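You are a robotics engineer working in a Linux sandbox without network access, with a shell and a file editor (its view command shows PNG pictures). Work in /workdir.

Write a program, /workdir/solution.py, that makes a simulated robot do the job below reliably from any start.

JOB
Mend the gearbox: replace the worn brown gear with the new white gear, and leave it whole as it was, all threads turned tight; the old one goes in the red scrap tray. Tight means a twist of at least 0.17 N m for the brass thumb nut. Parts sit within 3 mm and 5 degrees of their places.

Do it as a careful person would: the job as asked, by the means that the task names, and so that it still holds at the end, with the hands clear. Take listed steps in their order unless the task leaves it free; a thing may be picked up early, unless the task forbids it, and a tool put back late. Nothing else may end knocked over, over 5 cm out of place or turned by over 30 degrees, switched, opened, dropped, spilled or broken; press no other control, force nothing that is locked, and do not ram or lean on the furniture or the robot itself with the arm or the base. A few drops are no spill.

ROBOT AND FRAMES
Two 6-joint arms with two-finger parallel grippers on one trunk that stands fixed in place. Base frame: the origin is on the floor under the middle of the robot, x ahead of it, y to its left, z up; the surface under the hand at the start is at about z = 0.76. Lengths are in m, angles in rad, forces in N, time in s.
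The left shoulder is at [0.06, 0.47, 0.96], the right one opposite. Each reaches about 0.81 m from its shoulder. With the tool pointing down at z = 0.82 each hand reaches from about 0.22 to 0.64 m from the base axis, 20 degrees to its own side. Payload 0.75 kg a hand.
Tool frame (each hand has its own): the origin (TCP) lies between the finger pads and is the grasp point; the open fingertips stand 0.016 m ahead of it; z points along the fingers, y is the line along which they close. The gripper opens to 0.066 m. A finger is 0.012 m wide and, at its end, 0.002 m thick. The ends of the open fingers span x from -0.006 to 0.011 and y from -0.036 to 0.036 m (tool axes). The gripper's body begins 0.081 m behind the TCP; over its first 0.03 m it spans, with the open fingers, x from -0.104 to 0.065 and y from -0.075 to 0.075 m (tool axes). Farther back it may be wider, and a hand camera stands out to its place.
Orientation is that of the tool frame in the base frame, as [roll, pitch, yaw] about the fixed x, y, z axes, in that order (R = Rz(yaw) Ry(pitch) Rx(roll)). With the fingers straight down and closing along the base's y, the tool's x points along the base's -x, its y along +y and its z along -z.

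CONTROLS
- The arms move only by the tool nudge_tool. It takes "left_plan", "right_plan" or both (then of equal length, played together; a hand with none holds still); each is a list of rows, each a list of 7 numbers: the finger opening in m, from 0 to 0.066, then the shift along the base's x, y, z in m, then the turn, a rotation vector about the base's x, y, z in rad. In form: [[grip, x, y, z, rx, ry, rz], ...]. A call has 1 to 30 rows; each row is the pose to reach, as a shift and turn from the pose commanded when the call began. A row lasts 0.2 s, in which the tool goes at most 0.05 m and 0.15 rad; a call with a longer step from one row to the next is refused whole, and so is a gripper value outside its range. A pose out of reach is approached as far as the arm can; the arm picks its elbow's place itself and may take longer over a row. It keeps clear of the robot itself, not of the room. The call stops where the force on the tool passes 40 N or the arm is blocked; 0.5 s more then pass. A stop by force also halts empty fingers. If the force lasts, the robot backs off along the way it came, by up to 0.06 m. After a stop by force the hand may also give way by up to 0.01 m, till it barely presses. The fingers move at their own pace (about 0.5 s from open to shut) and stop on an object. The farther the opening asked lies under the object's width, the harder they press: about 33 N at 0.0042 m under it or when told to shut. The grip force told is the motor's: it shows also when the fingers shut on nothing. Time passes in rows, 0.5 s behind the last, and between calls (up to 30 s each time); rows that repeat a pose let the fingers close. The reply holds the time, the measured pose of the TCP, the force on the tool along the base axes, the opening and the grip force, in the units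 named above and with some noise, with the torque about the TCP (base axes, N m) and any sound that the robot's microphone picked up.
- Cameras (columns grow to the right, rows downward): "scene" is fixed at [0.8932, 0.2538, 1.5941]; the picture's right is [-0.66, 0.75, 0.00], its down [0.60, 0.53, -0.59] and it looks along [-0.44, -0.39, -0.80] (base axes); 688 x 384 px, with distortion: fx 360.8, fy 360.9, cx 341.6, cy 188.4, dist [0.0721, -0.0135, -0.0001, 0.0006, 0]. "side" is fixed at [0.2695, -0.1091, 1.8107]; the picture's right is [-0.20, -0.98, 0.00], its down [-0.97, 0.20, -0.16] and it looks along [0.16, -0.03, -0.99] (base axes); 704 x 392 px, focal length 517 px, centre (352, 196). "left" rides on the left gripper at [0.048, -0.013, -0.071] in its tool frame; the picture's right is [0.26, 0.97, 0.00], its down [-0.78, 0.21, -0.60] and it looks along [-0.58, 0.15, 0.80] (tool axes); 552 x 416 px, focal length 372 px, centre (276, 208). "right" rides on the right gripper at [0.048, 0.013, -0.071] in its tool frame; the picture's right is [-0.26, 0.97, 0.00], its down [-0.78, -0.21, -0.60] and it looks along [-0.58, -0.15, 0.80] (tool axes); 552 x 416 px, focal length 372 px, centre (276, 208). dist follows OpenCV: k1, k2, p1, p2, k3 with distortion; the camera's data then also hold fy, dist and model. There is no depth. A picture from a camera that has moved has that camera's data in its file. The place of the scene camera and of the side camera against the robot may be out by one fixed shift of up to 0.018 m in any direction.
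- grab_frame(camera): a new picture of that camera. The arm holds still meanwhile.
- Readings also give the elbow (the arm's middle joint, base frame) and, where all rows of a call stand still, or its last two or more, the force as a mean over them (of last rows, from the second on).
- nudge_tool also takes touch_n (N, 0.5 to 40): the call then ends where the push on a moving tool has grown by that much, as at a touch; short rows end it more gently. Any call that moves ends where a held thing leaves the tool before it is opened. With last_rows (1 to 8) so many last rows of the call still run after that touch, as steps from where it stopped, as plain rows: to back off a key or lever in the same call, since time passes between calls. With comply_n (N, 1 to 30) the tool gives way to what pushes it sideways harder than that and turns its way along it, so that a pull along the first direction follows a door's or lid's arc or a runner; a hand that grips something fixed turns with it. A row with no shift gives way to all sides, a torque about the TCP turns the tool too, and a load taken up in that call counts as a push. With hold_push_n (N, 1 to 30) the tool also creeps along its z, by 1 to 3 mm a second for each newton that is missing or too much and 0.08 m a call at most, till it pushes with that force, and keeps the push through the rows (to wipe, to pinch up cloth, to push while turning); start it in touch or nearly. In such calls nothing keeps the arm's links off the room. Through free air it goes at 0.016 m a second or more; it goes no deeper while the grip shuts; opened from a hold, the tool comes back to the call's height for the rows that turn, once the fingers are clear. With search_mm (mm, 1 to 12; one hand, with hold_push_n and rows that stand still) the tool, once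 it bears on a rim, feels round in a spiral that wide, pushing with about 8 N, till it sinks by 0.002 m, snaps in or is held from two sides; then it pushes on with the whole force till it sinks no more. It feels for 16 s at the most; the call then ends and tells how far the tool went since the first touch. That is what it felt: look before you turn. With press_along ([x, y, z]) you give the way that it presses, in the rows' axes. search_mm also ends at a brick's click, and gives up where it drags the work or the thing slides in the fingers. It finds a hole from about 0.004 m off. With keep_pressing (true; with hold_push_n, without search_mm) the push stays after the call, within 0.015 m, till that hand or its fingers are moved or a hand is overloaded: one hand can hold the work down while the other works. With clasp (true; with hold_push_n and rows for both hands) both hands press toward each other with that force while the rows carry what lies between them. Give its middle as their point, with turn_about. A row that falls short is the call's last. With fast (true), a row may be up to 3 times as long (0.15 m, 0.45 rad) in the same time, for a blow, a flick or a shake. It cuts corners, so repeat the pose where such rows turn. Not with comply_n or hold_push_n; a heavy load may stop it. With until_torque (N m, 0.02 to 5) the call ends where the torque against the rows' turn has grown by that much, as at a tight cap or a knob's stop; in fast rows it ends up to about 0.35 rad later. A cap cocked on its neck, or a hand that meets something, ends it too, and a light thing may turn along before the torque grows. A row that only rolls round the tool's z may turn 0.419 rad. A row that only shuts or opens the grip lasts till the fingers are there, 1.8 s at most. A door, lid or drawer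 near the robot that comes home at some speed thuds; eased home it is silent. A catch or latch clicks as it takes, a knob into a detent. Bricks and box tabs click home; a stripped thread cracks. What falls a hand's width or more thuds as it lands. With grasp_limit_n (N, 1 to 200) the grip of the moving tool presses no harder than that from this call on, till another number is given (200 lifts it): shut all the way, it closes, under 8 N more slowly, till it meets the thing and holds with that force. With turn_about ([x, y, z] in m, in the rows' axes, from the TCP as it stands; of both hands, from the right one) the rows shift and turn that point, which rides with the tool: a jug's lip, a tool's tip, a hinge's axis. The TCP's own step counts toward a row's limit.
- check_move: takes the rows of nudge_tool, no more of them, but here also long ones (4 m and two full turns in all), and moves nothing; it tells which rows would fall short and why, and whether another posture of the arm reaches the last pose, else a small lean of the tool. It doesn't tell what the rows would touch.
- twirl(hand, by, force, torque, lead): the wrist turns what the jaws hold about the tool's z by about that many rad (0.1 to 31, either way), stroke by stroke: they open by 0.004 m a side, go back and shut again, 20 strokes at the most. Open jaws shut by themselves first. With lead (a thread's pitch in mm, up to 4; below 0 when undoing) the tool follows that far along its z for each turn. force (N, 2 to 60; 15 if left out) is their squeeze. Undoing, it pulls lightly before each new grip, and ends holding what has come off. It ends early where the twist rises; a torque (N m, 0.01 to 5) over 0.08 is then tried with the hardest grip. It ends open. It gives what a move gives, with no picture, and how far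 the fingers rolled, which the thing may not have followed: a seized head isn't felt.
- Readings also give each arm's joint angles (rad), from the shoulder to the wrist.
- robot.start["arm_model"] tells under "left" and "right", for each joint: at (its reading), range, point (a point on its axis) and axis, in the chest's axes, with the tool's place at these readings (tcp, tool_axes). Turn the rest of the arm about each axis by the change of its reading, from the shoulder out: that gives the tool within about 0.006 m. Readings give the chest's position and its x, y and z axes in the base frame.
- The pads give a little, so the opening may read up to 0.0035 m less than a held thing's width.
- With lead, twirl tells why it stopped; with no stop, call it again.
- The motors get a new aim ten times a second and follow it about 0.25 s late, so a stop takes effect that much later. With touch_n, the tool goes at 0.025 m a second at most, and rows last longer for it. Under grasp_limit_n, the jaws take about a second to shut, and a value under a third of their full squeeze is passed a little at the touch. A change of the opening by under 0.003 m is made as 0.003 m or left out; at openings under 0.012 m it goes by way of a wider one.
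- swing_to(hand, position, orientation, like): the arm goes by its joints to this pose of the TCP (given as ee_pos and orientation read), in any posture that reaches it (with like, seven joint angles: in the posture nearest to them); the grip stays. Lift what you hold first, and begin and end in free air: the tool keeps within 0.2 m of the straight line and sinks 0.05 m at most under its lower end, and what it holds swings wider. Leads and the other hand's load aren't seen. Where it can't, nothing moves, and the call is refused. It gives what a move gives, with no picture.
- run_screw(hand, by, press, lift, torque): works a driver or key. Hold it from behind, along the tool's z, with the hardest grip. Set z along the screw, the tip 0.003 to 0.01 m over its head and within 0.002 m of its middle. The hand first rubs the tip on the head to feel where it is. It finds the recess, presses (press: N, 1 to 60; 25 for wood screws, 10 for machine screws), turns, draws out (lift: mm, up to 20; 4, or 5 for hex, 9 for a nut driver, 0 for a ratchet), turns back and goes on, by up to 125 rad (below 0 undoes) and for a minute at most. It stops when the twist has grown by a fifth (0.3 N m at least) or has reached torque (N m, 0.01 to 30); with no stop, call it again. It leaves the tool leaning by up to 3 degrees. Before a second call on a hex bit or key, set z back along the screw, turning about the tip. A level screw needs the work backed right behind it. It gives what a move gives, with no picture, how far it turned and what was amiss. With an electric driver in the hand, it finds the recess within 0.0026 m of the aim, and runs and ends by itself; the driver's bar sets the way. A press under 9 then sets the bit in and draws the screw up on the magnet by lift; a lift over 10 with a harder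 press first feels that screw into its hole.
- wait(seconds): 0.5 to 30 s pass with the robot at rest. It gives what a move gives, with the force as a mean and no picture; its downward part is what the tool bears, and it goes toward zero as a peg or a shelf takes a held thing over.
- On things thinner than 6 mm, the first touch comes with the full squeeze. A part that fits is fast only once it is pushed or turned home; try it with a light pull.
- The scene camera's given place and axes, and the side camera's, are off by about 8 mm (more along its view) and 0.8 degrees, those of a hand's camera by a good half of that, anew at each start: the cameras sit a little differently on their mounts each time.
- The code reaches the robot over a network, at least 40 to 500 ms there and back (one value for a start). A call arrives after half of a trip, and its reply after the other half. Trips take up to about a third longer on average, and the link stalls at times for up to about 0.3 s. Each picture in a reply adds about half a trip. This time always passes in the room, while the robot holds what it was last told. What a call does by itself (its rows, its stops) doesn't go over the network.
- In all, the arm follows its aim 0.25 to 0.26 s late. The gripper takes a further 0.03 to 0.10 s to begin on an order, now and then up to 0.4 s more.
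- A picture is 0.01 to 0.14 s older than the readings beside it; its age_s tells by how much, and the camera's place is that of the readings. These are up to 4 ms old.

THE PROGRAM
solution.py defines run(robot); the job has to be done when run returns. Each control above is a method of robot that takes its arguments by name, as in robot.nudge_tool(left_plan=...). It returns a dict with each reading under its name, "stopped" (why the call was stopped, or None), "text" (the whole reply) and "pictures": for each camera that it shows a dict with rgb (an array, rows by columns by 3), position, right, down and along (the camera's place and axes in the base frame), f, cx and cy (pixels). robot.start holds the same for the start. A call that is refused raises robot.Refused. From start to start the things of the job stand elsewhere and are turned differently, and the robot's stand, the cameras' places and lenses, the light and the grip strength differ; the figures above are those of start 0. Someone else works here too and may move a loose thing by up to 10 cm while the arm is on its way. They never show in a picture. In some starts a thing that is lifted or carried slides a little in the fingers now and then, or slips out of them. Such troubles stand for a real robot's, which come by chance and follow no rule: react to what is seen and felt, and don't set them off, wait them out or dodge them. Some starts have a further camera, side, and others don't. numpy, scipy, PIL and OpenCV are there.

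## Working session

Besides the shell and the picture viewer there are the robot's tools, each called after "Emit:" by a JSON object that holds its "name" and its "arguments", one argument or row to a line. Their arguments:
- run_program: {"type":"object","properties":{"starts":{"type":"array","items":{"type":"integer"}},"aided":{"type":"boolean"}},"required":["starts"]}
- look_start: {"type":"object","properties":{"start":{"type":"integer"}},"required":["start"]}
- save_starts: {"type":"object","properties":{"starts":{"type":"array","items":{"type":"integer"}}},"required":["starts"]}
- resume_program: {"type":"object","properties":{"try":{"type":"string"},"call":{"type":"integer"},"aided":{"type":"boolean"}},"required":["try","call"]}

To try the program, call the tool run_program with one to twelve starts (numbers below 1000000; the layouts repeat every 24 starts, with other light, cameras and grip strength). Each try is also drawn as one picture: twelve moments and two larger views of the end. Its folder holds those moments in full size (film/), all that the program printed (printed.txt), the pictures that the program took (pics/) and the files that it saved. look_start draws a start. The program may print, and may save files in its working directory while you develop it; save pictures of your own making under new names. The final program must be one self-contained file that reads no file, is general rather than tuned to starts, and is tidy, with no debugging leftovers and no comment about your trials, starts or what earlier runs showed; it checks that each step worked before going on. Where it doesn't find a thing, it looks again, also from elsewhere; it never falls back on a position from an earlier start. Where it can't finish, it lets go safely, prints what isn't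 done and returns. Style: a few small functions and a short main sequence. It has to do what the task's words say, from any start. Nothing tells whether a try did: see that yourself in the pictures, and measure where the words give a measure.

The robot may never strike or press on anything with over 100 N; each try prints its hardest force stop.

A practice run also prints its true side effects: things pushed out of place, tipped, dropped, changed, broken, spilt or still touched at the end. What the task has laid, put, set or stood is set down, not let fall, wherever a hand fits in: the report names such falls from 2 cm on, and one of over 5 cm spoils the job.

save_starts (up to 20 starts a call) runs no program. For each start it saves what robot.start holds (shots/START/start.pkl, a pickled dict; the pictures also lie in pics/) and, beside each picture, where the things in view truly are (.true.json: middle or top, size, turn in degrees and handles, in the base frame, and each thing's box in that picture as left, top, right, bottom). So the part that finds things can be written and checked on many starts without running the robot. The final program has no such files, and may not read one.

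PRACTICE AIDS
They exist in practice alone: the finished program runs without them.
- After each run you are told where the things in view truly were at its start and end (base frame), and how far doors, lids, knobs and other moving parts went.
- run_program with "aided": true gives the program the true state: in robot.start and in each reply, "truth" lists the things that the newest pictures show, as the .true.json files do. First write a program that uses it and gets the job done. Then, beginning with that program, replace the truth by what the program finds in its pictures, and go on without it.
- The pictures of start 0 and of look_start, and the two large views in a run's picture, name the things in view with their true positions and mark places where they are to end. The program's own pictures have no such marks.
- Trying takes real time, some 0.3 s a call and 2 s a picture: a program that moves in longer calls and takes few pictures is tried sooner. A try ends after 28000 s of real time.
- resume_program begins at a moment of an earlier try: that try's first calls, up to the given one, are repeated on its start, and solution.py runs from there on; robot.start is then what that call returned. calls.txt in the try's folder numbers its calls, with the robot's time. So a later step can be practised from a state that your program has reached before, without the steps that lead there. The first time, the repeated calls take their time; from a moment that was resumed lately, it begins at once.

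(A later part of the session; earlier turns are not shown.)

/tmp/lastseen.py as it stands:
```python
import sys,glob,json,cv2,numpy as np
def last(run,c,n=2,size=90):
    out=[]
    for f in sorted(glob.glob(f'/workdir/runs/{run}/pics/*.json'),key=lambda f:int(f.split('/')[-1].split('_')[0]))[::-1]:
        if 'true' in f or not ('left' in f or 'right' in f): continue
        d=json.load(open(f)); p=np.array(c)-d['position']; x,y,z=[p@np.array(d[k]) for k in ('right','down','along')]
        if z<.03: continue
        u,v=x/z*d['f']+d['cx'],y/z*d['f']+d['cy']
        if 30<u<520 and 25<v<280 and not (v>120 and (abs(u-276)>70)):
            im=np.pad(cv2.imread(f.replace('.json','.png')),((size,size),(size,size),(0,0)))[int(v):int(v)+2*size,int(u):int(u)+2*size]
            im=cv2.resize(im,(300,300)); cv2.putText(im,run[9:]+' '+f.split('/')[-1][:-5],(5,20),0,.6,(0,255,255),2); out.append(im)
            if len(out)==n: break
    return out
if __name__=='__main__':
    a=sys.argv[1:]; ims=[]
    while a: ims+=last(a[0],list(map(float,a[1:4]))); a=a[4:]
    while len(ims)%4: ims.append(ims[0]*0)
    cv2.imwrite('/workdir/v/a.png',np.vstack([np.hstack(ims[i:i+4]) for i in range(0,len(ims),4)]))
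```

Emit:
{"name": "run_program", "arguments": {
  "starts": [236,237,238,239,240,241,242,243,244,245,246,247],
  "aided": false
}}

```text
start 236: the program ran to its end; ended at 1678 s after 886 calls; force stops 0; side effects: none; picture: runs/044_start236/film.png
truly, at the start (base frame, m): motor on its service plate middle [0.483, -0.132, 0.818], turned -98.0 degrees; new white gear middle [0.48, 0.12, 0.779], turned 40.0 degrees; gearbox cover middle [0.477, -0.065, 0.831], turned -98.0 degrees; brass thumb nut middle [0.483, -0.02, 0.855], turned -98.0 degrees; brass thumb nut middle [0.47, -0.111, 0.855], turned -98.0 degrees; pull knob middle [0.476, -0.073, 0.877], turned -98.0 degrees; red scrap tray top [0.318, -0.195, 0.764], turned -82.0 degrees; red scrap tray middle [0.318, -0.195, 0.774], turned -82.0 degrees; service board middle [0.444, 0.22, 0.768], turned -93.0 degrees
truly, at the end (base frame, m): motor on its service plate middle [0.479, -0.131, 0.818], turned -96.0 degrees; new white gear middle [0.47, -0.073, 0.818], turned 37.0 degrees; gearbox cover middle [0.471, -0.065, 0.831], turned -96.0 degrees; brass thumb nut middle [0.476, -0.019, 0.855], turned 94.0 degrees; brass thumb nut middle [0.466, -0.111, 0.855], turned 113.0 degrees; pull knob middle [0.47, -0.073, 0.877], turned -97.0 degrees; worn brown gear middle [0.318, -0.193, 0.774], turned -138.0 degrees; red scrap tray top [0.318, -0.195, 0.764], turned -82.0 degrees; test block lid middle [0.573, 0.45, 0.79], turned to -0.0 degrees (shut 0.0, open 100.0); quick-connect test block middle [0.58, 0.45, 0.781], turned -90.0 degrees; red scrap tray middle [0.318, -0.195, 0.774], turned -82.0 degrees; service board middle [0.444, 0.22, 0.768], turned -93.0 degrees
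truly, parts that move: test block lid turns from 0 (shut) to 100 (open) degrees: -0 at the start, -0 to -0 on the way, -0 at the end; meter test key slides from 0 (shut) to 2 (open) mm: -0 at the start, -0 to -0 on the way, -0 at the end; upper loop-side guard clip turns from 0 (shut) to 80 (open) degrees: 80 at the start, 80 to 80 on the way, 80 at the end; fan head turns from 0 (shut) to 35 (open) degrees: 0.1 at the start, 0.1 to 0.1 on the way, 0.1 at the end; lower loop-side guard clip turns from 0 (shut) to 80 (open) degrees: 80 at the start, 80 to 80 on the way, 80 at the end; fan tilt joint turns from 0 (shut) to 25 (open) degrees: -0 at the start, -0 to -0 on the way, -0 at the end; fan rotor turns from 0 (shut) to 360 (open) degrees: -0.1 at the start, -0.1 to -0.1 on the way, -0.1 at the end
Setback: the fingers don't get around the cover
Setback: the fingers don't get around the thumb nut
The gearbox is mended.

start 237: the program ran to its end; ended at 1646 s after 904 calls; force stops 0; side effects: none; picture: runs/044_start237/film.png
truly, at the start (base frame, m): motor on its service plate middle [0.49, -0.12, 0.818], turned -84.0 degrees; new white gear middle [0.35, 0.236, 0.779], turned 67.0 degrees; gearbox cover middle [0.469, -0.056, 0.831], turned -84.0 degrees; brass thumb nut middle [0.464, -0.011, 0.855], turned -84.0 degrees; brass thumb nut middle [0.474, -0.102, 0.855], turned -84.0 degrees; pull knob middle [0.47, -0.064, 0.877], turned -84.0 degrees; red scrap tray top [0.321, -0.131, 0.764], turned -92.0 degrees; service board middle [0.413, 0.231, 0.768], turned -101.0 degrees; red scrap tray middle [0.321, -0.131, 0.774], turned -92.0 degrees; leaflet middle [0.701, 0.259, 0.893], turned -88.0 degrees
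truly, at the end (base frame, m): motor on its service plate middle [0.489, -0.119, 0.818], turned -84.0 degrees; new white gear middle [0.467, -0.064, 0.818], turned 78.0 degrees; gearbox cover middle [0.467, -0.056, 0.831], turned -84.0 degrees; brass thumb nut middle [0.462, -0.01, 0.855], turned 39.0 degrees; brass thumb nut middle [0.472, -0.102, 0.855], turned 124.0 degrees; pull knob middle [0.468, -0.064, 0.877], turned -83.0 degrees; worn brown gear middle [0.321, -0.127, 0.774], turned -126.0 degrees; red scrap tray top [0.321, -0.131, 0.764], turned -92.0 degrees; test block lid middle [0.572, 0.55, 0.79], turned to -0.0 degrees (shut 0.0, open 100.0); quick-connect test block middle [0.58, 0.55, 0.781], turned -90.0 degrees; service board middle [0.413, 0.231, 0.768], turned -101.0 degrees
truly, parts that move: test block lid turns from 0 (shut) to 100 (open) degrees: -0 at the start, -0 to -0 on the way, -0 at the end; upper loop-side guard clip turns from 0 (shut) to 80 (open) degrees: 80 at the start, 80 to 80 on the way, 80 at the end; fan head turns from 0 (shut) to 35 (open) degrees: 0.1 at the start, 0.1 to 0.1 on the way, 0.1 at the end; fan tilt joint turns from 0 (shut) to 25 (open) degrees: -0 at the start, -0 to -0 on the way, -0 at the end; fan rotor turns from 0 (shut) to 360 (open) degrees: -0.1 at the start, -0.1 to -0.1 on the way, -0.1 at the end; lower loop-side guard clip turns from 0 (shut) to 80 (open) degrees: 80 at the start, 80 to 80 on the way, 80 at the end
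Setback: the cover slipped out of the fingers
Setback: the cover is not in its place
Setback: the thumb nut slipped out of the fingers
The gearbox is mended.

start 238: the program ran to its end; ended at 1327 s after 754 calls; force stops 0; side effects: none; picture: runs/044_start238/film.png
truly, at the start (base frame, m): motor on its service plate middle [0.478, 0.017, 0.818], turned -83.0 degrees; new white gear middle [0.29, 0.352, 0.779], turned 110.0 degrees; gearbox cover middle [0.455, 0.08, 0.831], turned -83.0 degrees; brass thumb nut middle [0.45, 0.126, 0.855], turned -83.0 degrees; brass thumb nut middle [0.461, 0.034, 0.855], turned -83.0 degrees; pull knob middle [0.456, 0.072, 0.877], turned -83.0 degrees; red scrap tray top [0.305, 0.009, 0.764], turned -86.0 degrees; red scrap tray middle [0.305, 0.009, 0.774], turned -86.0 degrees; service board middle [0.4, 0.428, 0.768], turned -80.0 degrees; leaflet middle [0.711, 0.333, 0.893], turned -93.0 degrees
truly, at the end (base frame, m): motor on its service plate middle [0.477, 0.019, 0.818], turned -83.0 degrees; new white gear middle [0.455, 0.073, 0.818], turned 55.0 degrees; gearbox cover middle [0.453, 0.082, 0.831], turned -83.0 degrees; brass thumb nut middle [0.448, 0.127, 0.855], turned 154.0 degrees; brass thumb nut middle [0.459, 0.036, 0.855], turned 32.0 degrees; pull knob middle [0.455, 0.073, 0.877], turned -96.0 degrees; worn brown gear middle [0.307, 0.007, 0.774], turned -62.0 degrees; red scrap tray top [0.305, 0.009, 0.764], turned -86.0 degrees; service board middle [0.4, 0.428, 0.768], turned -80.0 degrees; test block lid middle [0.572, 0.65, 0.79], turned to -0.0 degrees (shut 0.0, open 100.0); quick-connect test block middle [0.58, 0.65, 0.781], turned -90.0 degrees
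truly, parts that move: test block lid turns from 0 (shut) to 100 (open) degrees: -0 at the start, -0 to -0 on the way, -0 at the end; upper loop-side guard clip turns from 0 (shut) to 80 (open) degrees: 80 at the start, 80 to 80 on the way, 80 at the end; fan head turns from 0 (shut) to 35 (open) degrees: 0.1 at the start, 0.1 to 0.1 on the way, 0.1 at the end; lower loop-side guard clip turns from 0 (shut) to 80 (open) degrees: 80 at the start, 80 to 80 on the way, 80 at the end; meter test key slides from 0 (shut) to 2 (open) mm: -0 at the start, -0 to -0 on the way, -0 at the end
Setback: the knob is not where it was
The gearbox is mended.

start 239: the program ran to its end; ended at 1306 s after 691 calls; force stops 0; side effects: none; picture: runs/044_start239/film.png
truly, at the start (base frame, m): motor on its service plate middle [0.484, -0.131, 0.818], turned -98.0 degrees; new white gear middle [0.295, 0.192, 0.776], turned -70.0 degrees; gearbox cover middle [0.479, -0.065, 0.831], turned -98.0 degrees; brass thumb nut middle [0.485, -0.019, 0.855], turned -98.0 degrees; brass thumb nut middle [0.472, -0.11, 0.855], turned -98.0 degrees; pull knob middle [0.477, -0.073, 0.877], turned -98.0 degrees; red scrap tray top [0.319, -0.143, 0.764], turned -89.0 degrees; red scrap tray middle [0.319, -0.143, 0.774], turned -89.0 degrees; service board middle [0.431, 0.201, 0.768], turned -86.0 degrees
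truly, at the end (base frame, m): motor on its service plate middle [0.483, -0.131, 0.818], turned -97.0 degrees; new white gear middle [0.475, -0.072, 0.818], turned -63.0 degrees; gearbox cover middle [0.476, -0.064, 0.831], turned -98.0 degrees; brass thumb nut middle [0.482, -0.019, 0.855], turned 98.0 degrees; brass thumb nut middle [0.47, -0.11, 0.855], turned 120.0 degrees; pull knob middle [0.475, -0.072, 0.877], turned -98.0 degrees; worn brown gear middle [0.324, -0.141, 0.774], turned -132.0 degrees; red scrap tray top [0.319, -0.143, 0.764], turned -89.0 degrees; test block lid middle [0.573, 0.5, 0.79], turned to -0.0 degrees (shut 0.0, open 100.0); quick-connect test block middle [0.58, 0.5, 0.781], turned -90.0 degrees; service board middle [0.431, 0.201, 0.768], turned -86.0 degrees
truly, parts that move: test block lid turns from 0 (shut) to 100 (open) degrees: -0 at the start, -0 to -0 on the way, -0 at the end; upper loop-side guard clip turns from 0 (shut) to 80 (open) degrees: 80 at the start, 80 to 80 on the way, 80 at the end; fan head turns from 0 (shut) to 35 (open) degrees: 0.1 at the start, 0.1 to 0.1 on the way, 0.1 at the end; lower loop-side guard clip turns from 0 (shut) to 80 (open) degrees: 80 at the start, 80 to 80 on the way, 80 at the end
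The gearbox is mended.

start 240: the program ran to its end; ended at 1426 s after 748 calls; force stops 0; side effects: none; picture: runs/044_start240/film.png
truly, at the start (base frame, m): motor on its service plate middle [0.541, -0.184, 0.818], turned -80.0 degrees; new white gear middle [0.459, 0.012, 0.777], turned -117.0 degrees; gearbox cover middle [0.515, -0.123, 0.831], turned -80.0 degrees; brass thumb nut middle [0.507, -0.077, 0.855], turned -80.0 degrees; brass thumb nut middle [0.523, -0.168, 0.855], turned -80.0 degrees; pull knob middle [0.516, -0.13, 0.877], turned -80.0 degrees; red scrap tray top [0.367, -0.267, 0.764], turned -76.0 degrees; red scrap tray middle [0.367, -0.267, 0.774], turned -76.0 degrees; service board middle [0.463, 0.136, 0.768], turned -73.0 degrees
truly, at the end (base frame, m): motor on its service plate middle [0.536, -0.184, 0.818], turned -77.0 degrees; new white gear middle [0.508, -0.132, 0.818], turned 166.0 degrees; gearbox cover middle [0.507, -0.123, 0.831], turned -77.0 degrees; brass thumb nut middle [0.497, -0.079, 0.855], turned 124.0 degrees; brass thumb nut middle [0.517, -0.168, 0.855], turned 145.0 degrees; pull knob middle [0.509, -0.131, 0.877], turned -77.0 degrees; worn brown gear middle [0.369, -0.272, 0.774], turned -123.0 degrees; red scrap tray top [0.367, -0.268, 0.764], turned -76.0 degrees; red scrap tray middle [0.367, -0.268, 0.774], turned -76.0 degrees; test block lid middle [0.622, 0.4, 0.79], turned to -0.0 degrees (shut 0.0, open 100.0); quick-connect test block middle [0.63, 0.4, 0.781], turned -90.0 degrees
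truly, parts that move: test block lid turns from 0 (shut) to 100 (open) degrees: -0 at the start, -0 to -0 on the way, -0 at the end; meter test key slides from 0 (shut) to 2 (open) mm: -0 at the start, -0 to -0 on the way, -0 at the end; upper loop-side guard clip turns from 0 (shut) to 80 (open) degrees: 80 at the start, 80 to 80 on the way, 80 at the end; fan head turns from 0 (shut) to 35 (open) degrees: 0.1 at the start, 0.1 to 0.1 on the way, 0.1 at the end; lower loop-side guard clip turns from 0 (shut) to 80 (open) degrees: 80 at the start, 80 to 80 on the way, 80 at the end
The gearbox is mended.

start 241: the program ran to its end; ended at 1308 s after 701 calls; force stops 0; side effects: none; picture: runs/044_start241/film.png
truly, at the start (base frame, m): motor on its service plate middle [0.493, 0.029, 0.818], turned -79.0 degrees; new white gear middle [0.473, 0.279, 0.779], turned 102.0 degrees; gearbox cover middle [0.466, 0.09, 0.831], turned -79.0 degrees; brass thumb nut middle [0.457, 0.135, 0.855], turned -79.0 degrees; brass thumb nut middle [0.475, 0.045, 0.855], turned -79.0 degrees; pull knob middle [0.467, 0.082, 0.877], turned -79.0 degrees; red scrap tray top [0.323, -0.037, 0.764], turned -82.0 degrees; red scrap tray middle [0.323, -0.037, 0.774], turned -82.0 degrees; service board middle [0.412, 0.361, 0.768], turned -71.0 degrees; leaflet middle [0.723, 0.323, 0.893], turned -85.0 degrees
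truly, at the end (base frame, m): motor on its service plate middle [0.491, 0.031, 0.818], turned -78.0 degrees; new white gear middle [0.464, 0.083, 0.818], turned 44.0 degrees; gearbox cover middle [0.462, 0.092, 0.831], turned -77.0 degrees; brass thumb nut middle [0.452, 0.136, 0.855], turned 84.0 degrees; brass thumb nut middle [0.472, 0.046, 0.855], turned 118.0 degrees; pull knob middle [0.464, 0.083, 0.877], turned -77.0 degrees; worn brown gear middle [0.325, -0.038, 0.774], turned -55.0 degrees; red scrap tray top [0.323, -0.037, 0.764], turned -82.0 degrees; service board middle [0.412, 0.361, 0.768], turned -71.0 degrees; test block lid middle [0.572, 0.65, 0.79], turned to -0.0 degrees (shut 0.0, open 100.0); quick-connect test block middle [0.58, 0.65, 0.781], turned -90.0 degrees
truly, parts that move: test block lid turns from 0 (shut) to 100 (open) degrees: -0 at the start, -0 to -0 on the way, -0 at the end; upper loop-side guard clip turns from 0 (shut) to 80 (open) degrees: 80 at the start, 80 to 80 on the way, 80 at the end; fan head turns from 0 (shut) to 35 (open) degrees: 0.1 at the start, 0.1 to 0.1 on the way, 0.1 at the end; lower loop-side guard clip turns from 0 (shut) to 80 (open) degrees: 80 at the start, 80 to 80 on the way, 80 at the end; fan rotor turns from 0 (shut) to 360 (open) degrees: -0.1 at the start, -0.1 to -0.1 on the way, -0.1 at the end
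The gearbox is mended.

start 242: the program ran to its end; ended at 1453 s after 745 calls; force stops 0; side effects: none; picture: runs/044_start242/film.png
truly, at the start (base frame, m): motor on its service plate middle [0.488, -0.214, 0.818], turned -102.0 degrees; new white gear middle [0.37, 0.162, 0.779], turned 35.0 degrees; gearbox cover middle [0.487, -0.147, 0.831], turned -102.0 degrees; brass thumb nut middle [0.496, -0.102, 0.855], turned -102.0 degrees; brass thumb nut middle [0.477, -0.192, 0.855], turned -102.0 degrees; pull knob middle [0.485, -0.155, 0.877], turned -102.0 degrees; red scrap tray top [0.323, -0.223, 0.764], turned -98.0 degrees; red scrap tray middle [0.323, -0.223, 0.774], turned -98.0 degrees; service board middle [0.408, 0.227, 0.768], turned -84.0 degrees
truly, at the end (base frame, m): motor on its service plate middle [0.486, -0.213, 0.818], turned -101.0 degrees; new white gear middle [0.482, -0.154, 0.818], turned 38.0 degrees; gearbox cover middle [0.482, -0.146, 0.831], turned -101.0 degrees; brass thumb nut middle [0.491, -0.101, 0.855], turned 117.0 degrees; brass thumb nut middle [0.474, -0.191, 0.855], turned 97.0 degrees; pull knob middle [0.481, -0.154, 0.877], turned -100.0 degrees; worn brown gear middle [0.326, -0.222, 0.774], turned -154.0 degrees; red scrap tray top [0.323, -0.223, 0.764], turned -98.0 degrees; test block lid middle [0.573, 0.45, 0.79], turned to -0.0 degrees (shut 0.0, open 100.0); new white capacitor middle [0.531, 0.687, 0.769], turned -70.0 degrees; quick-connect test block middle [0.58, 0.45, 0.781], turned -90.0 degrees; red scrap tray middle [0.323, -0.223, 0.774], turned -98.0 degrees; service board middle [0.408, 0.227, 0.768], turned -84.0 degrees; new black capacitor middle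 [0.603, 0.719, 0.769], turned -20.0 degrees; meter test key middle [0.558, 0.8, 0.798], slid to -0.0 (shut 0.0, open 0.002)
truly, parts that move: test block lid turns from 0 (shut) to 100 (open) degrees: -0 at the start, -0 to -0 on the way, -0 at the end; meter test key slides from 0 (shut) to 2 (open) mm: -0 at the start, -0 to -0 on the way, -0 at the end; upper loop-side guard clip turns from 0 (shut) to 80 (open) degrees: 80 at the start, 80 to 80 on the way, 80 at the end; fan head turns from 0 (shut) to 35 (open) degrees: 0.1 at the start, 0.1 to 0.1 on the way, 0.1 at the end
Setback: the thumb nut slipped out of the fingers
The gearbox is mended.

start 243: the program ran to its end; ended at 1408 s after 698 calls; force stops 0; side effects: none; picture: runs/044_start243/film.png
truly, at the start (base frame, m): motor on its service plate middle [0.5, -0.122, 0.818], turned -85.0 degrees; new white gear middle [0.412, 0.195, 0.779], turned 16.0 degrees; gearbox cover middle [0.479, -0.059, 0.831], turned -85.0 degrees; brass thumb nut middle [0.474, -0.013, 0.855], turned -85.0 degrees; brass thumb nut middle [0.483, -0.105, 0.855], turned -85.0 degrees; pull knob middle [0.479, -0.067, 0.877], turned -85.0 degrees; red scrap tray top [0.32, -0.096, 0.764], turned -86.0 degrees; red scrap tray middle [0.32, -0.096, 0.774], turned -86.0 degrees; service board middle [0.449, 0.286, 0.768], turned -90.0 degrees
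truly, at the end (base frame, m): motor on its service plate middle [0.495, -0.122, 0.818], turned -83.0 degrees; new white gear middle [0.473, -0.068, 0.818], turned 27.0 degrees; gearbox cover middle [0.473, -0.059, 0.831], turned -83.0 degrees; brass thumb nut middle [0.467, -0.014, 0.855], turned 44.0 degrees; brass thumb nut middle [0.478, -0.105, 0.855], turned 115.0 degrees; pull knob middle [0.473, -0.067, 0.877], turned -83.0 degrees; red scrap tray top [0.32, -0.096, 0.764], turned -86.0 degrees; test block lid middle [0.572, 0.55, 0.79], turned to -0.0 degrees (shut 0.0, open 100.0); service board middle [0.449, 0.286, 0.768], turned -90.0 degrees; quick-connect test block middle [0.58, 0.55, 0.781], turned -90.0 degrees; new white capacitor middle [0.531, 0.787, 0.769], turned -70.0 degrees
truly, parts that move: test block lid turns from 0 (shut) to 100 (open) degrees: -0 at the start, -0 to -0 on the way, -0 at the end; upper loop-side guard clip turns from 0 (shut) to 80 (open) degrees: 80 at the start, 80 to 80 on the way, 80 at the end; fan head turns from 0 (shut) to 35 (open) degrees: 0.1 at the start, 0.1 to 0.1 on the way, 0.1 at the end; fan rotor turns from 0 (shut) to 360 (open) degrees: -0.1 at the start, -0.1 to -0.1 on the way, -0.1 at the end
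The gearbox is mended.

start 244: the program ran to its end; ended at 1177 s after 660 calls; force stops 0; side effects: none; picture: runs/044_start244/film.png
truly, at the start (base frame, m): motor on its service plate middle [0.479, 0.089, 0.818], turned -87.0 degrees; new white gear middle [0.299, 0.371, 0.779], turned -127.0 degrees; gearbox cover middle [0.46, 0.153, 0.831], turned -87.0 degrees; brass thumb nut middle [0.457, 0.199, 0.855], turned -87.0 degrees; brass thumb nut middle [0.463, 0.107, 0.855], turned -87.0 degrees; pull knob middle [0.46, 0.145, 0.877], turned -87.0 degrees; red scrap tray top [0.326, 0.011, 0.764], turned -87.0 degrees; red scrap tray middle [0.326, 0.011, 0.774], turned -87.0 degrees; service board middle [0.402, 0.415, 0.768], turned -78.0 degrees
truly, at the end (base frame, m): motor on its service plate middle [0.476, 0.091, 0.818], turned -86.0 degrees; new white gear middle [0.457, 0.146, 0.818], turned 164.0 degrees; gearbox cover middle [0.456, 0.155, 0.831], turned -85.0 degrees; brass thumb nut middle [0.452, 0.2, 0.855], turned 127.0 degrees; brass thumb nut middle [0.46, 0.109, 0.855], turned 156.0 degrees; pull knob middle [0.457, 0.147, 0.877], turned -85.0 degrees; worn brown gear middle [0.33, 0.009, 0.774], turned -59.0 degrees; red scrap tray top [0.326, 0.011, 0.764], turned -87.0 degrees; service board middle [0.402, 0.415, 0.768], turned -78.0 degrees; test block lid middle [0.573, 0.65, 0.79], turned to -0.0 degrees (shut 0.0, open 100.0); quick-connect test block middle [0.58, 0.65, 0.781], turned -90.0 degrees
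truly, parts that move: test block lid turns from 0 (shut) to 100 (open) degrees: -0 at the start, -0 to -0 on the way, -0 at the end; upper loop-side guard clip turns from 0 (shut) to 80 (open) degrees: 80 at the start, 80 to 80 on the way, 80 at the end; fan head turns from 0 (shut) to 35 (open) degrees: 0.1 at the start, 0.1 to 0.1 on the way, 0.1 at the end
The gearbox is mended.

start 245: the program ran to its end; ended at 1633 s after 753 calls; force stops 0; side effects: none; picture: runs/044_start245/film.png
truly, at the start (base frame, m): motor on its service plate middle [0.487, -0.136, 0.818], turned -100.0 degrees; new white gear middle [0.397, 0.061, 0.776], turned 118.0 degrees; gearbox cover middle [0.484, -0.069, 0.831], turned -100.0 degrees; brass thumb nut middle [0.492, -0.024, 0.855], turned -100.0 degrees; brass thumb nut middle [0.476, -0.114, 0.855], turned -100.0 degrees; pull knob middle [0.482, -0.077, 0.877], turned -100.0 degrees; red scrap tray top [0.309, -0.219, 0.764], turned -84.0 degrees; service board middle [0.422, 0.18, 0.768], turned -99.0 degrees; red scrap tray middle [0.309, -0.219, 0.774], turned -84.0 degrees
truly, at the end (base frame, m): motor on its service plate middle [0.484, -0.136, 0.818], turned -98.0 degrees; new white gear middle [0.477, -0.077, 0.818], turned 140.0 degrees; gearbox cover middle [0.478, -0.068, 0.831], turned -98.0 degrees; brass thumb nut middle [0.484, -0.024, 0.855], turned 98.0 degrees; brass thumb nut middle [0.472, -0.115, 0.855], turned 125.0 degrees; pull knob middle [0.477, -0.077, 0.877], turned -98.0 degrees; worn brown gear middle [0.309, -0.219, 0.774], turned -130.0 degrees; red scrap tray top [0.309, -0.219, 0.764], turned -84.0 degrees; test block lid middle [0.572, 0.45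, 0.79], turned to -0.0 degrees (shut 0.0, open 100.0); new white capacitor middle [0.531, 0.687, 0.769], turned -70.0 degrees; quick-connect test block middle [0.58, 0.45, 0.781], turned -90.0 degrees; red scrap tray middle [0.309, -0.219, 0.774], turned -84.0 degrees; new black capacitor middle [0.603, 0.719, 0.769], turned -20.0 degrees; meter test key middle [0.558, 0.8, 0.798], slid to -0.0 (shut 0.0, open 0.002); service board middle [0.422, 0.18, 0.768], turned -99.0 degrees
truly, parts that move: test block lid turns from 0 (shut) to 100 (open) degrees: -0 at the start, -0 to -0 on the way, -0 at the end; meter test key slides from 0 (shut) to 2 (open) mm: -0 at the start, -0 to -0 on the way, -0 at the end; upper loop-side guard clip turns from 0 (shut) to 80 (open) degrees: 80 at the start, 80 to 80 on the way, 80 at the end; fan head turns from 0 (shut) to 35 (open) degrees: 0.1 at the start, 0.1 to 0.1 on the way, 0.1 at the end; lower loop-side guard clip turns from 0 (shut) to 80 (open) degrees: 80 at the start, 80 to 80 on the way, 80 at the end
Setback: the thumb nut slipped out of the fingers
The gearbox is mended.

start 246: the program ran to its end; ended at 1890 s after 961 calls; force stops 0; side effects: none; picture: runs/044_start246/film.png
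truly, at the start (base frame, m): motor on its service plate middle [0.484, -0.091, 0.818], turned -81.0 degrees; new white gear middle [0.442, 0.189, 0.779], turned -130.0 degrees; gearbox cover middle [0.459, -0.029, 0.831], turned -81.0 degrees; brass thumb nut middle [0.451, 0.016, 0.855], turned -81.0 degrees; brass thumb nut middle [0.466, -0.074, 0.855], turned -81.0 degrees; pull knob middle [0.46, -0.037, 0.877], turned -81.0 degrees; red scrap tray top [0.313, -0.139, 0.764], turned -92.0 degrees; red scrap tray middle [0.313, -0.139, 0.774], turned -92.0 degrees; service board middle [0.427, 0.257, 0.768], turned -105.0 degrees; leaflet middle [0.722, 0.124, 0.893], turned -91.0 degrees; upper loop-side guard clip middle [0.783, -0.123, 1.06], turned to 80.0 degrees (shut 0.0, open 80.0)
truly, at the end (base frame, m): motor on its service plate middle [0.481, -0.09, 0.818], turned -80.0 degrees; new white gear middle [0.456, -0.036, 0.818], turned -109.0 degrees; gearbox cover middle [0.455, -0.029, 0.831], turned -80.0 degrees; brass thumb nut middle [0.446, 0.017, 0.855], turned 150.0 degrees; brass thumb nut middle [0.463, -0.074, 0.855], turned 118.0 degrees; pull knob middle [0.456, -0.036, 0.877], turned -80.0 degrees; worn brown gear middle [0.312, -0.136, 0.774], turned -130.0 degrees; red scrap tray top [0.313, -0.139, 0.764], turned -92.0 degrees; service board middle [0.429, 0.258, 0.768], turned -105.0 degrees
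truly, parts that move: upper loop-side guard clip turns from 0 (shut) to 80 (open) degrees: 80 at the start, 80 to 80 on the way, 80 at the end; test block lid turns from 0 (shut) to 100 (open) degrees: -0 at the start, -0 to -0 on the way, -0 at the end; fan head turns from 0 (shut) to 35 (open) degrees: 0.1 at the start, 0.1 to 0.1 on the way, 0.1 at the end; lower loop-side guard clip turns from 0 (shut) to 80 (open) degrees: 80 at the start, 80 to 80 on the way, 80 at the end; fan tilt joint turns from 0 (shut) to 25 (open) degrees: -0 at the start, -0 to -0 on the way, -0 at the end; fan rotor turns from 0 (shut) to 360 (open) degrees: -0.1 at the start, -0.1 to -0.1 on the way, -0.1 at the end
Setback: the thumb nut is not on its stud
Setback: the fingers don't get around the thumb nut
Setback: the fingers don't get around the thumb nut
Setback: the fingers don't get around the thumb nut
Setback: the fingers don't get around the thumb nut
The gearbox is mended.

start 247: the program ran to its end; ended at 1473 s after 658 calls; force stops 0; side effects: none; picture: runs/044_start247/film.png
truly, at the start (base frame, m): motor on its service plate middle [0.502, 0.08, 0.818], turned -93.0 degrees; new white gear middle [0.387, 0.429, 0.779], turned 147.0 degrees; gearbox cover middle [0.491, 0.146, 0.831], turned -93.0 degrees; brass thumb nut middle [0.493, 0.191, 0.855], turned -93.0 degrees; brass thumb nut middle [0.489, 0.1, 0.855], turned -93.0 degrees; pull knob middle [0.491, 0.138, 0.877], turned -93.0 degrees; red scrap tray top [0.308, 0.101, 0.764], turned -85.0 degrees; red scrap tray middle [0.308, 0.101, 0.774], turned -85.0 degrees
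truly, at the end (base frame, m): motor on its service plate middle [0.501, 0.081, 0.818], turned -93.0 degrees; new white gear middle [0.489, 0.139, 0.818], turned 67.0 degrees; gearbox cover middle [0.489, 0.147, 0.831], turned -93.0 degrees; brass thumb nut middle [0.491, 0.193, 0.855], turned 147.0 degrees; brass thumb nut middle [0.487, 0.101, 0.855], turned 101.0 degrees; pull knob middle [0.489, 0.139, 0.877], turned -92.0 degrees; worn brown gear middle [0.31, 0.103, 0.774], turned -50.0 degrees; red scrap tray top [0.308, 0.101, 0.764], turned -85.0 degrees; service board middle [0.412, 0.468, 0.768], turned -91.0 degrees; test block lid middle [0.572, 0.75, 0.79], turned to -0.0 degrees (shut 0.0, open 100.0)
truly, parts that move: test block lid turns from 0 (shut) to 100 (open) degrees: -0 at the start, -0 to -0 on the way, -0 at the end; upper loop-side guard clip turns from 0 (shut) to 80 (open) degrees: 80 at the start, 80 to 80 on the way, 80 at the end; fan head turns from 0 (shut) to 35 (open) degrees: 0.1 at the start, 0.1 to 0.1 on the way, 0.1 at the end; fan rotor turns from 0 (shut) to 360 (open) degrees: -0.1 at the start, -0.1 to -0.1 on the way, -0.1 at the end
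The gearbox is mended.
```

```bash
cd /workdir; cmp solution.py old/final_044.py && echo same; python - <<'E'
import cv2,glob,numpy as np
ims=[]
for s in range(236,248):
    f=sorted(glob.glob(f'runs/044_start{s}/pics/*.png'),key=lambda f:int(f.split('/')[-1].split('_')[0]))
    f=[x for x in f if 'left' in x or 'right' in x][-1]
    im=cv2.resize(cv2.imread(f),(368,277)); cv2.putText(im,f'{s} '+f.split('/')[-1],(5,20),0,.6,(0,255,255),2); ims.append(im)
cv2.imwrite('v/ends_044.png',np.vstack([np.hstack(ims[i:i+4]) for i in (0,4,8)]))
E
```

```text
same
```

View /workdir/v/ends_044.png

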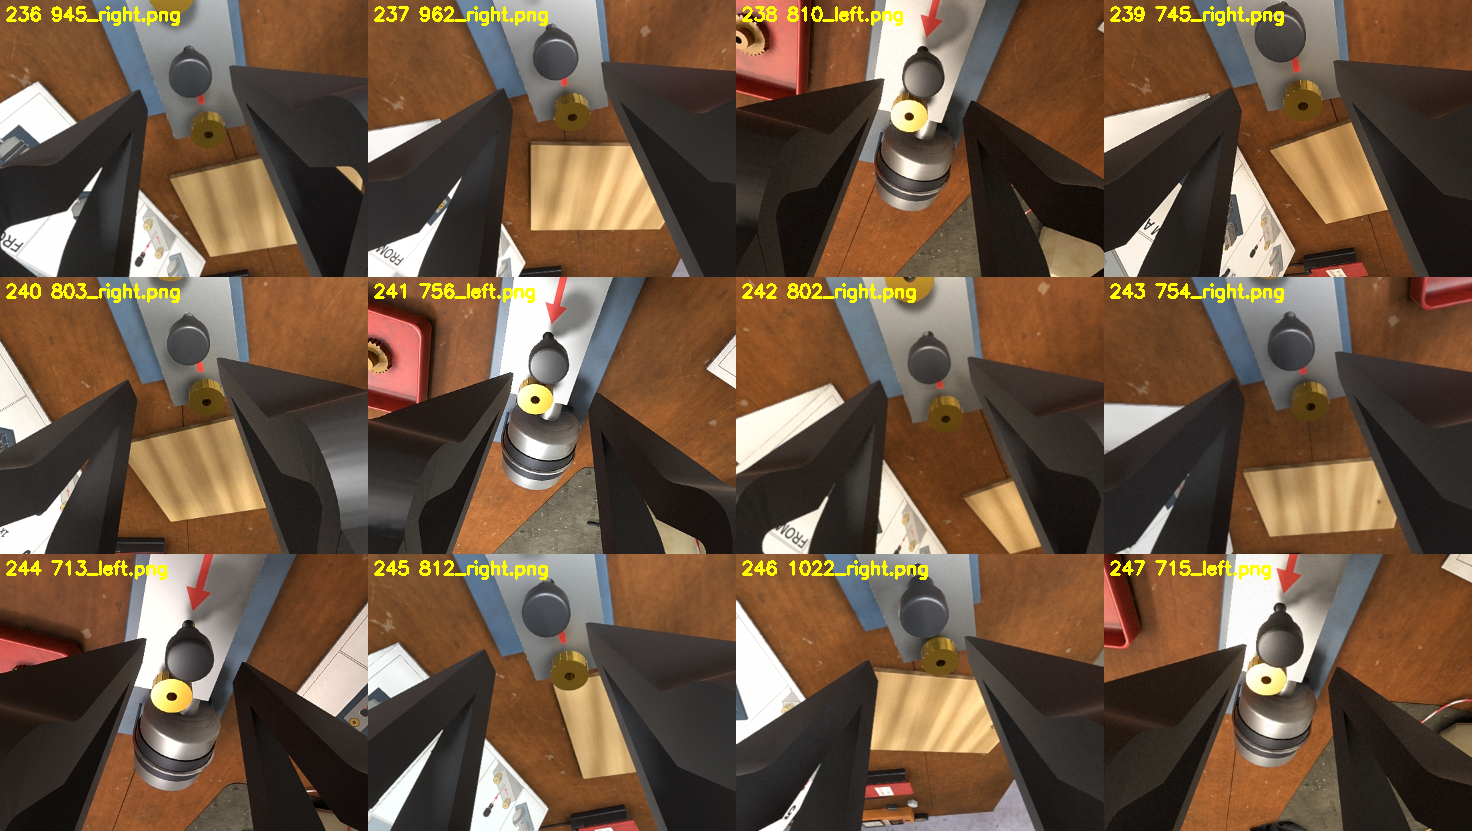

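View /workdir/runs/044_start243/film.png

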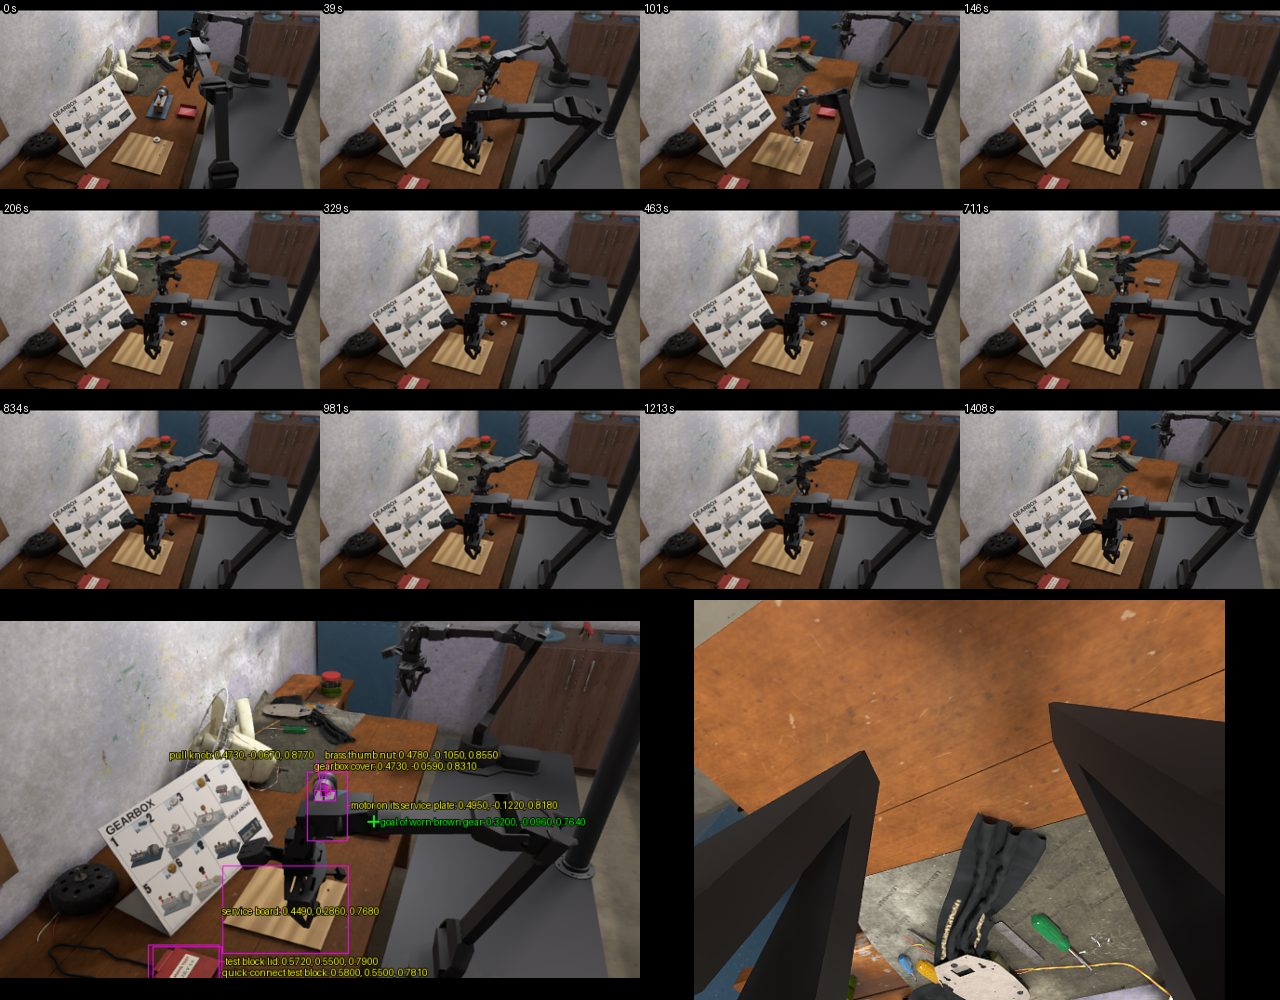

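View /workdir/runs/044_start246/film.png

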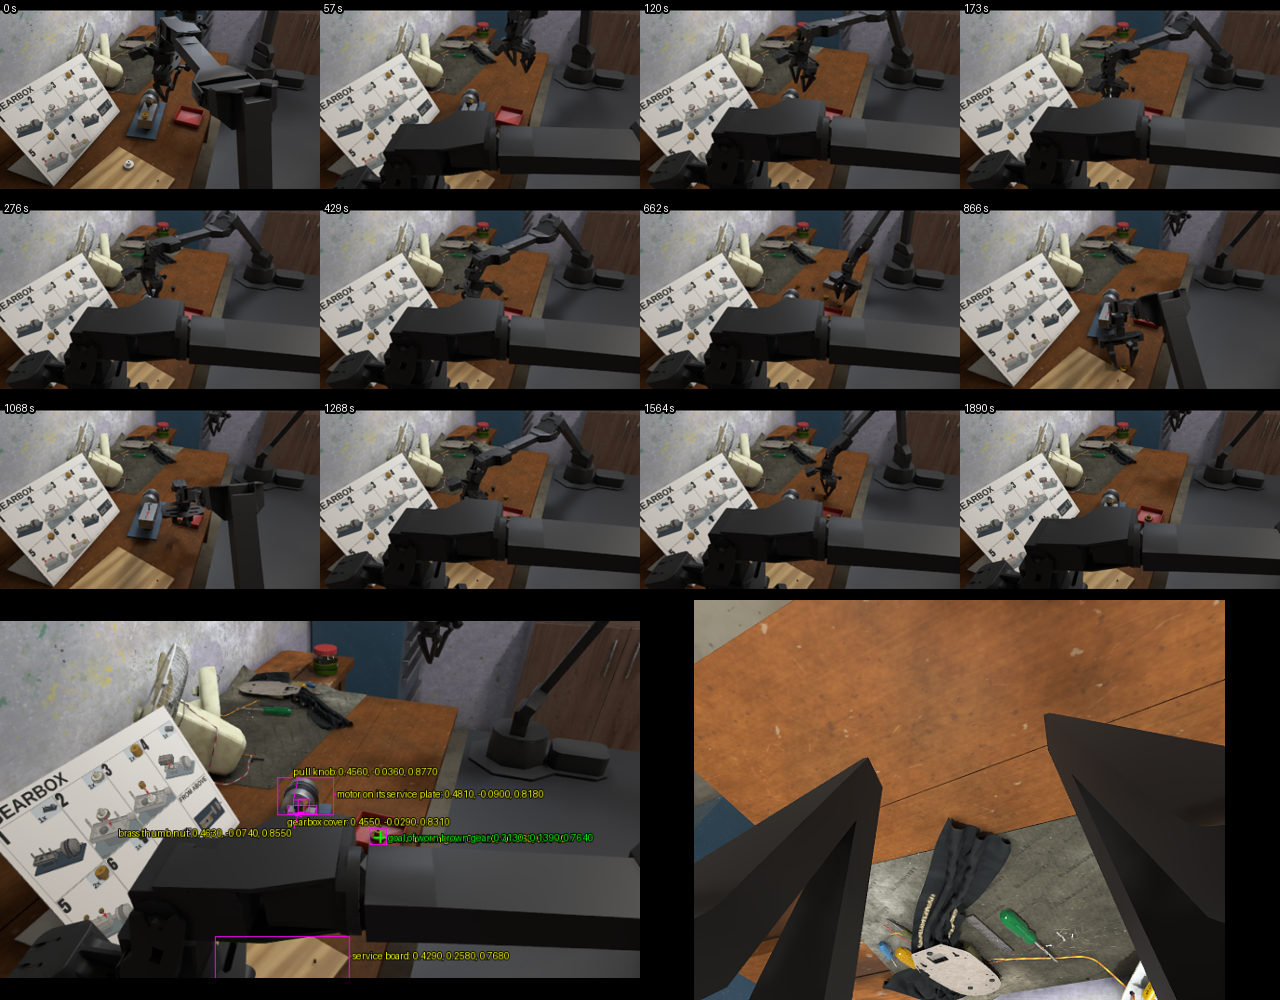

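```bash
cd /workdir; python /tmp/lastseen.py 044_start243 0.32 -0.096 0.775; cp v/a.png v/tray_243.png; python - <<'E'
import cv2,glob,json,numpy as np
fs=sorted(glob.glob('runs/044_start246/pics/*.png'),key=lambda f:int(f.split('/')[-1].split('_')[0]))
fs=[f for f in fs if 'left' in f or 'right' in f]
k=[i for i,f in enumerate(fs) if 'left' in f and int(f.split('/')[-1].split('_')[0])>300][0]
ims=[]
for f in fs[k-10:k+6]:
    im=cv2.resize(cv2.imread(f),(368,277)); cv2.putText(im,f.split('/')[-1],(5,20),0,.6,(0,255,255),2); ims.append(im)
cv2.imwrite('v/nut_246.png',np.vstack([np.hstack(ims[i:i+4]) for i in (0,4,8,12)]))
E
```

```text
(no output)
```

View /workdir/v/tray_243.png

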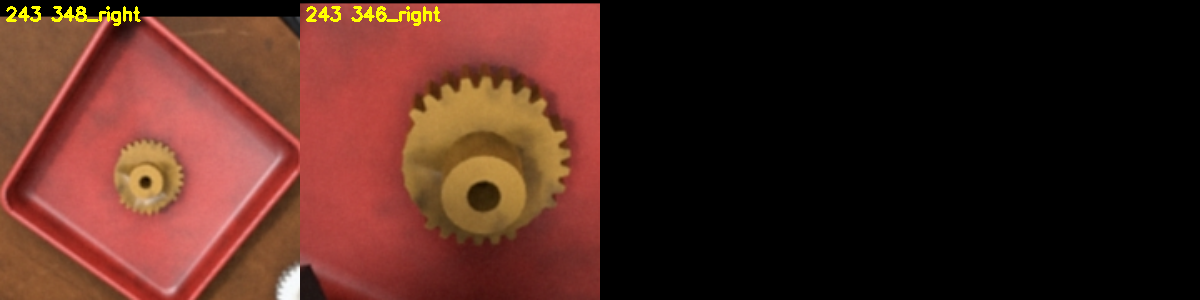

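View /workdir/v/nut_246.png

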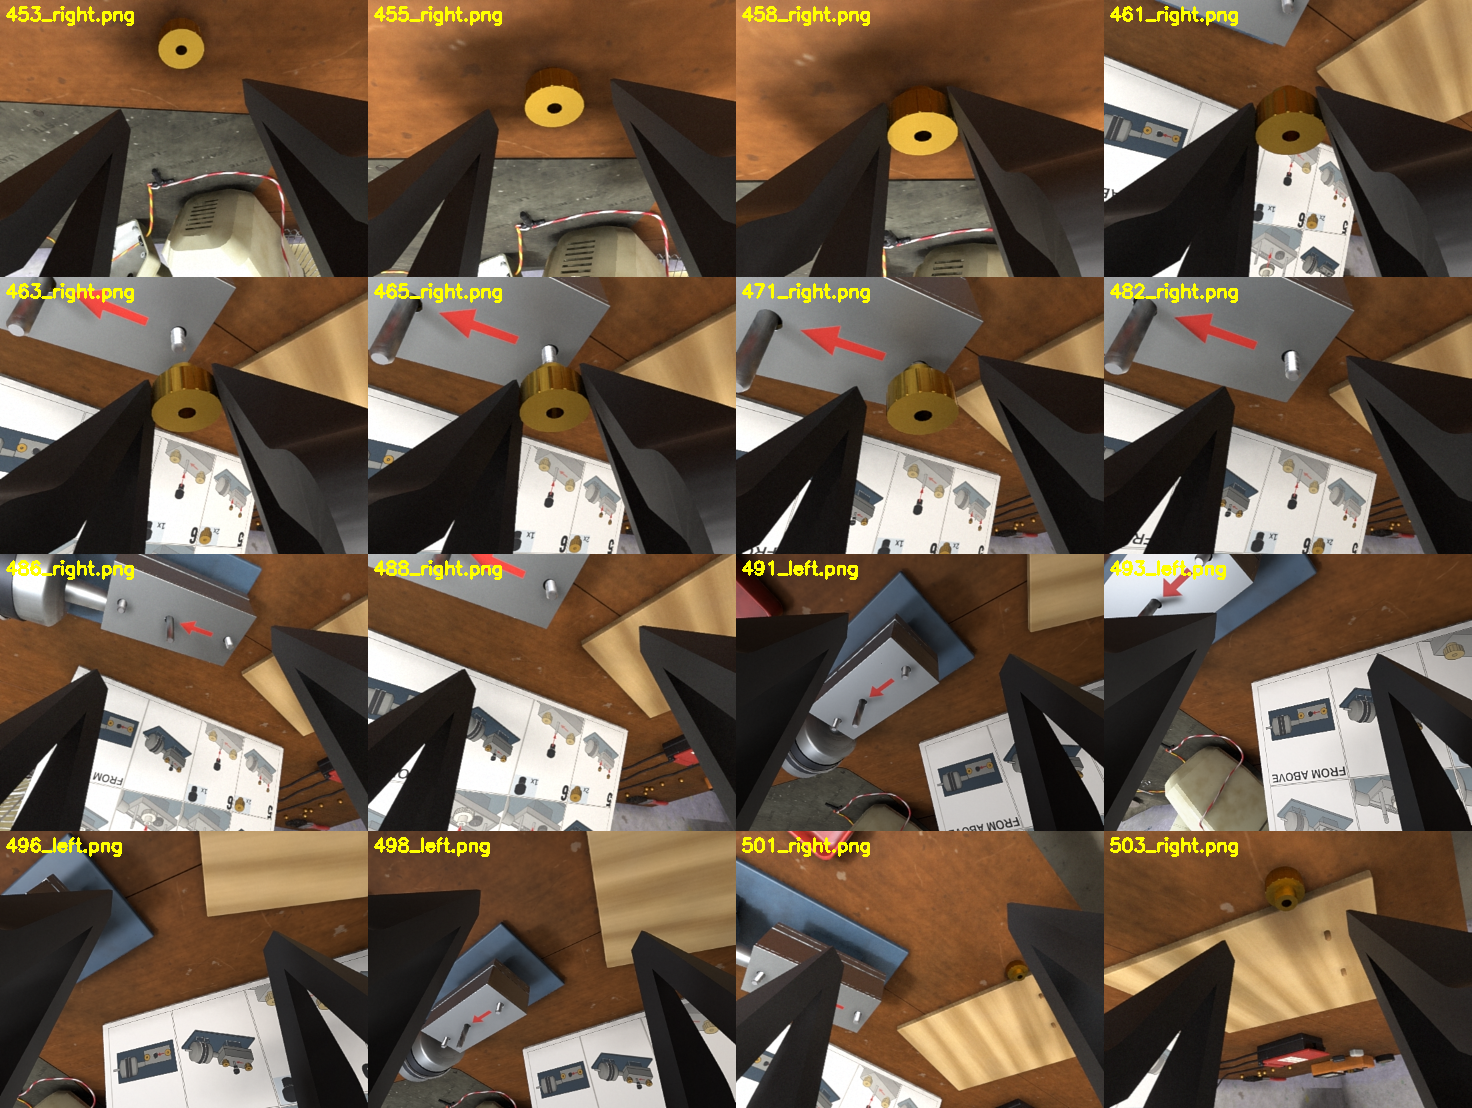

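```bash
cd /workdir; cmp solution.py runs/044_start247/solution.py && echo "identical to the tried version"; grep -n -E "^(import|from) |open\(|pickle|truth|\blog\(|imwrite" solution.py | grep -v -E "np\.log|in_the_open"; grep -n -i -E "#.*(trial|earlier run|start [0-9]|debug|todo)" solution.py; awk 'length>120' solution.py | wc -l; tail -24 solution.py
```

```text
identical to the tried version
7:from contextlib import suppress
9:import cv2
10:import numpy as np
11:from numpy.linalg import inv, norm
12:from scipy.linalg import eigvalsh
13:from scipy.optimize import least_squares
14:from scipy.spatial import ConvexHull
15:from scipy.spatial.transform import Rotation
0
        raise Unfinished(reason)


def steps(job):
    box = job.box
    off = [box.knob, *box.nuts, box.cover, box.collar]
    return ([(job.prepare,), (job.stage, box.new)]
            + [(job.take_off, part) for part in off] + [(job.scrap, box.worn)]
            + [(job.put_on, part) for part in [box.new] + off[::-1]] + [(job.withdraw,)])


def run(robot):
    job = Job(robot)
    to_do = steps(job)
    try:
        while to_do:
            job.attempt(*to_do[0])
            to_do.pop(0)
        print("The gearbox is mended.")
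    except Unfinished as reason:
        names = [" ".join([step.__name__.replace("_", " ")] + [part.name for part in parts]) for step, *parts in to_do]
        print(f"Stopped because {reason}. Not done: {', '.join(names)}.")
        with suppress(Unfinished):
            job.attempt(job.withdraw)
```

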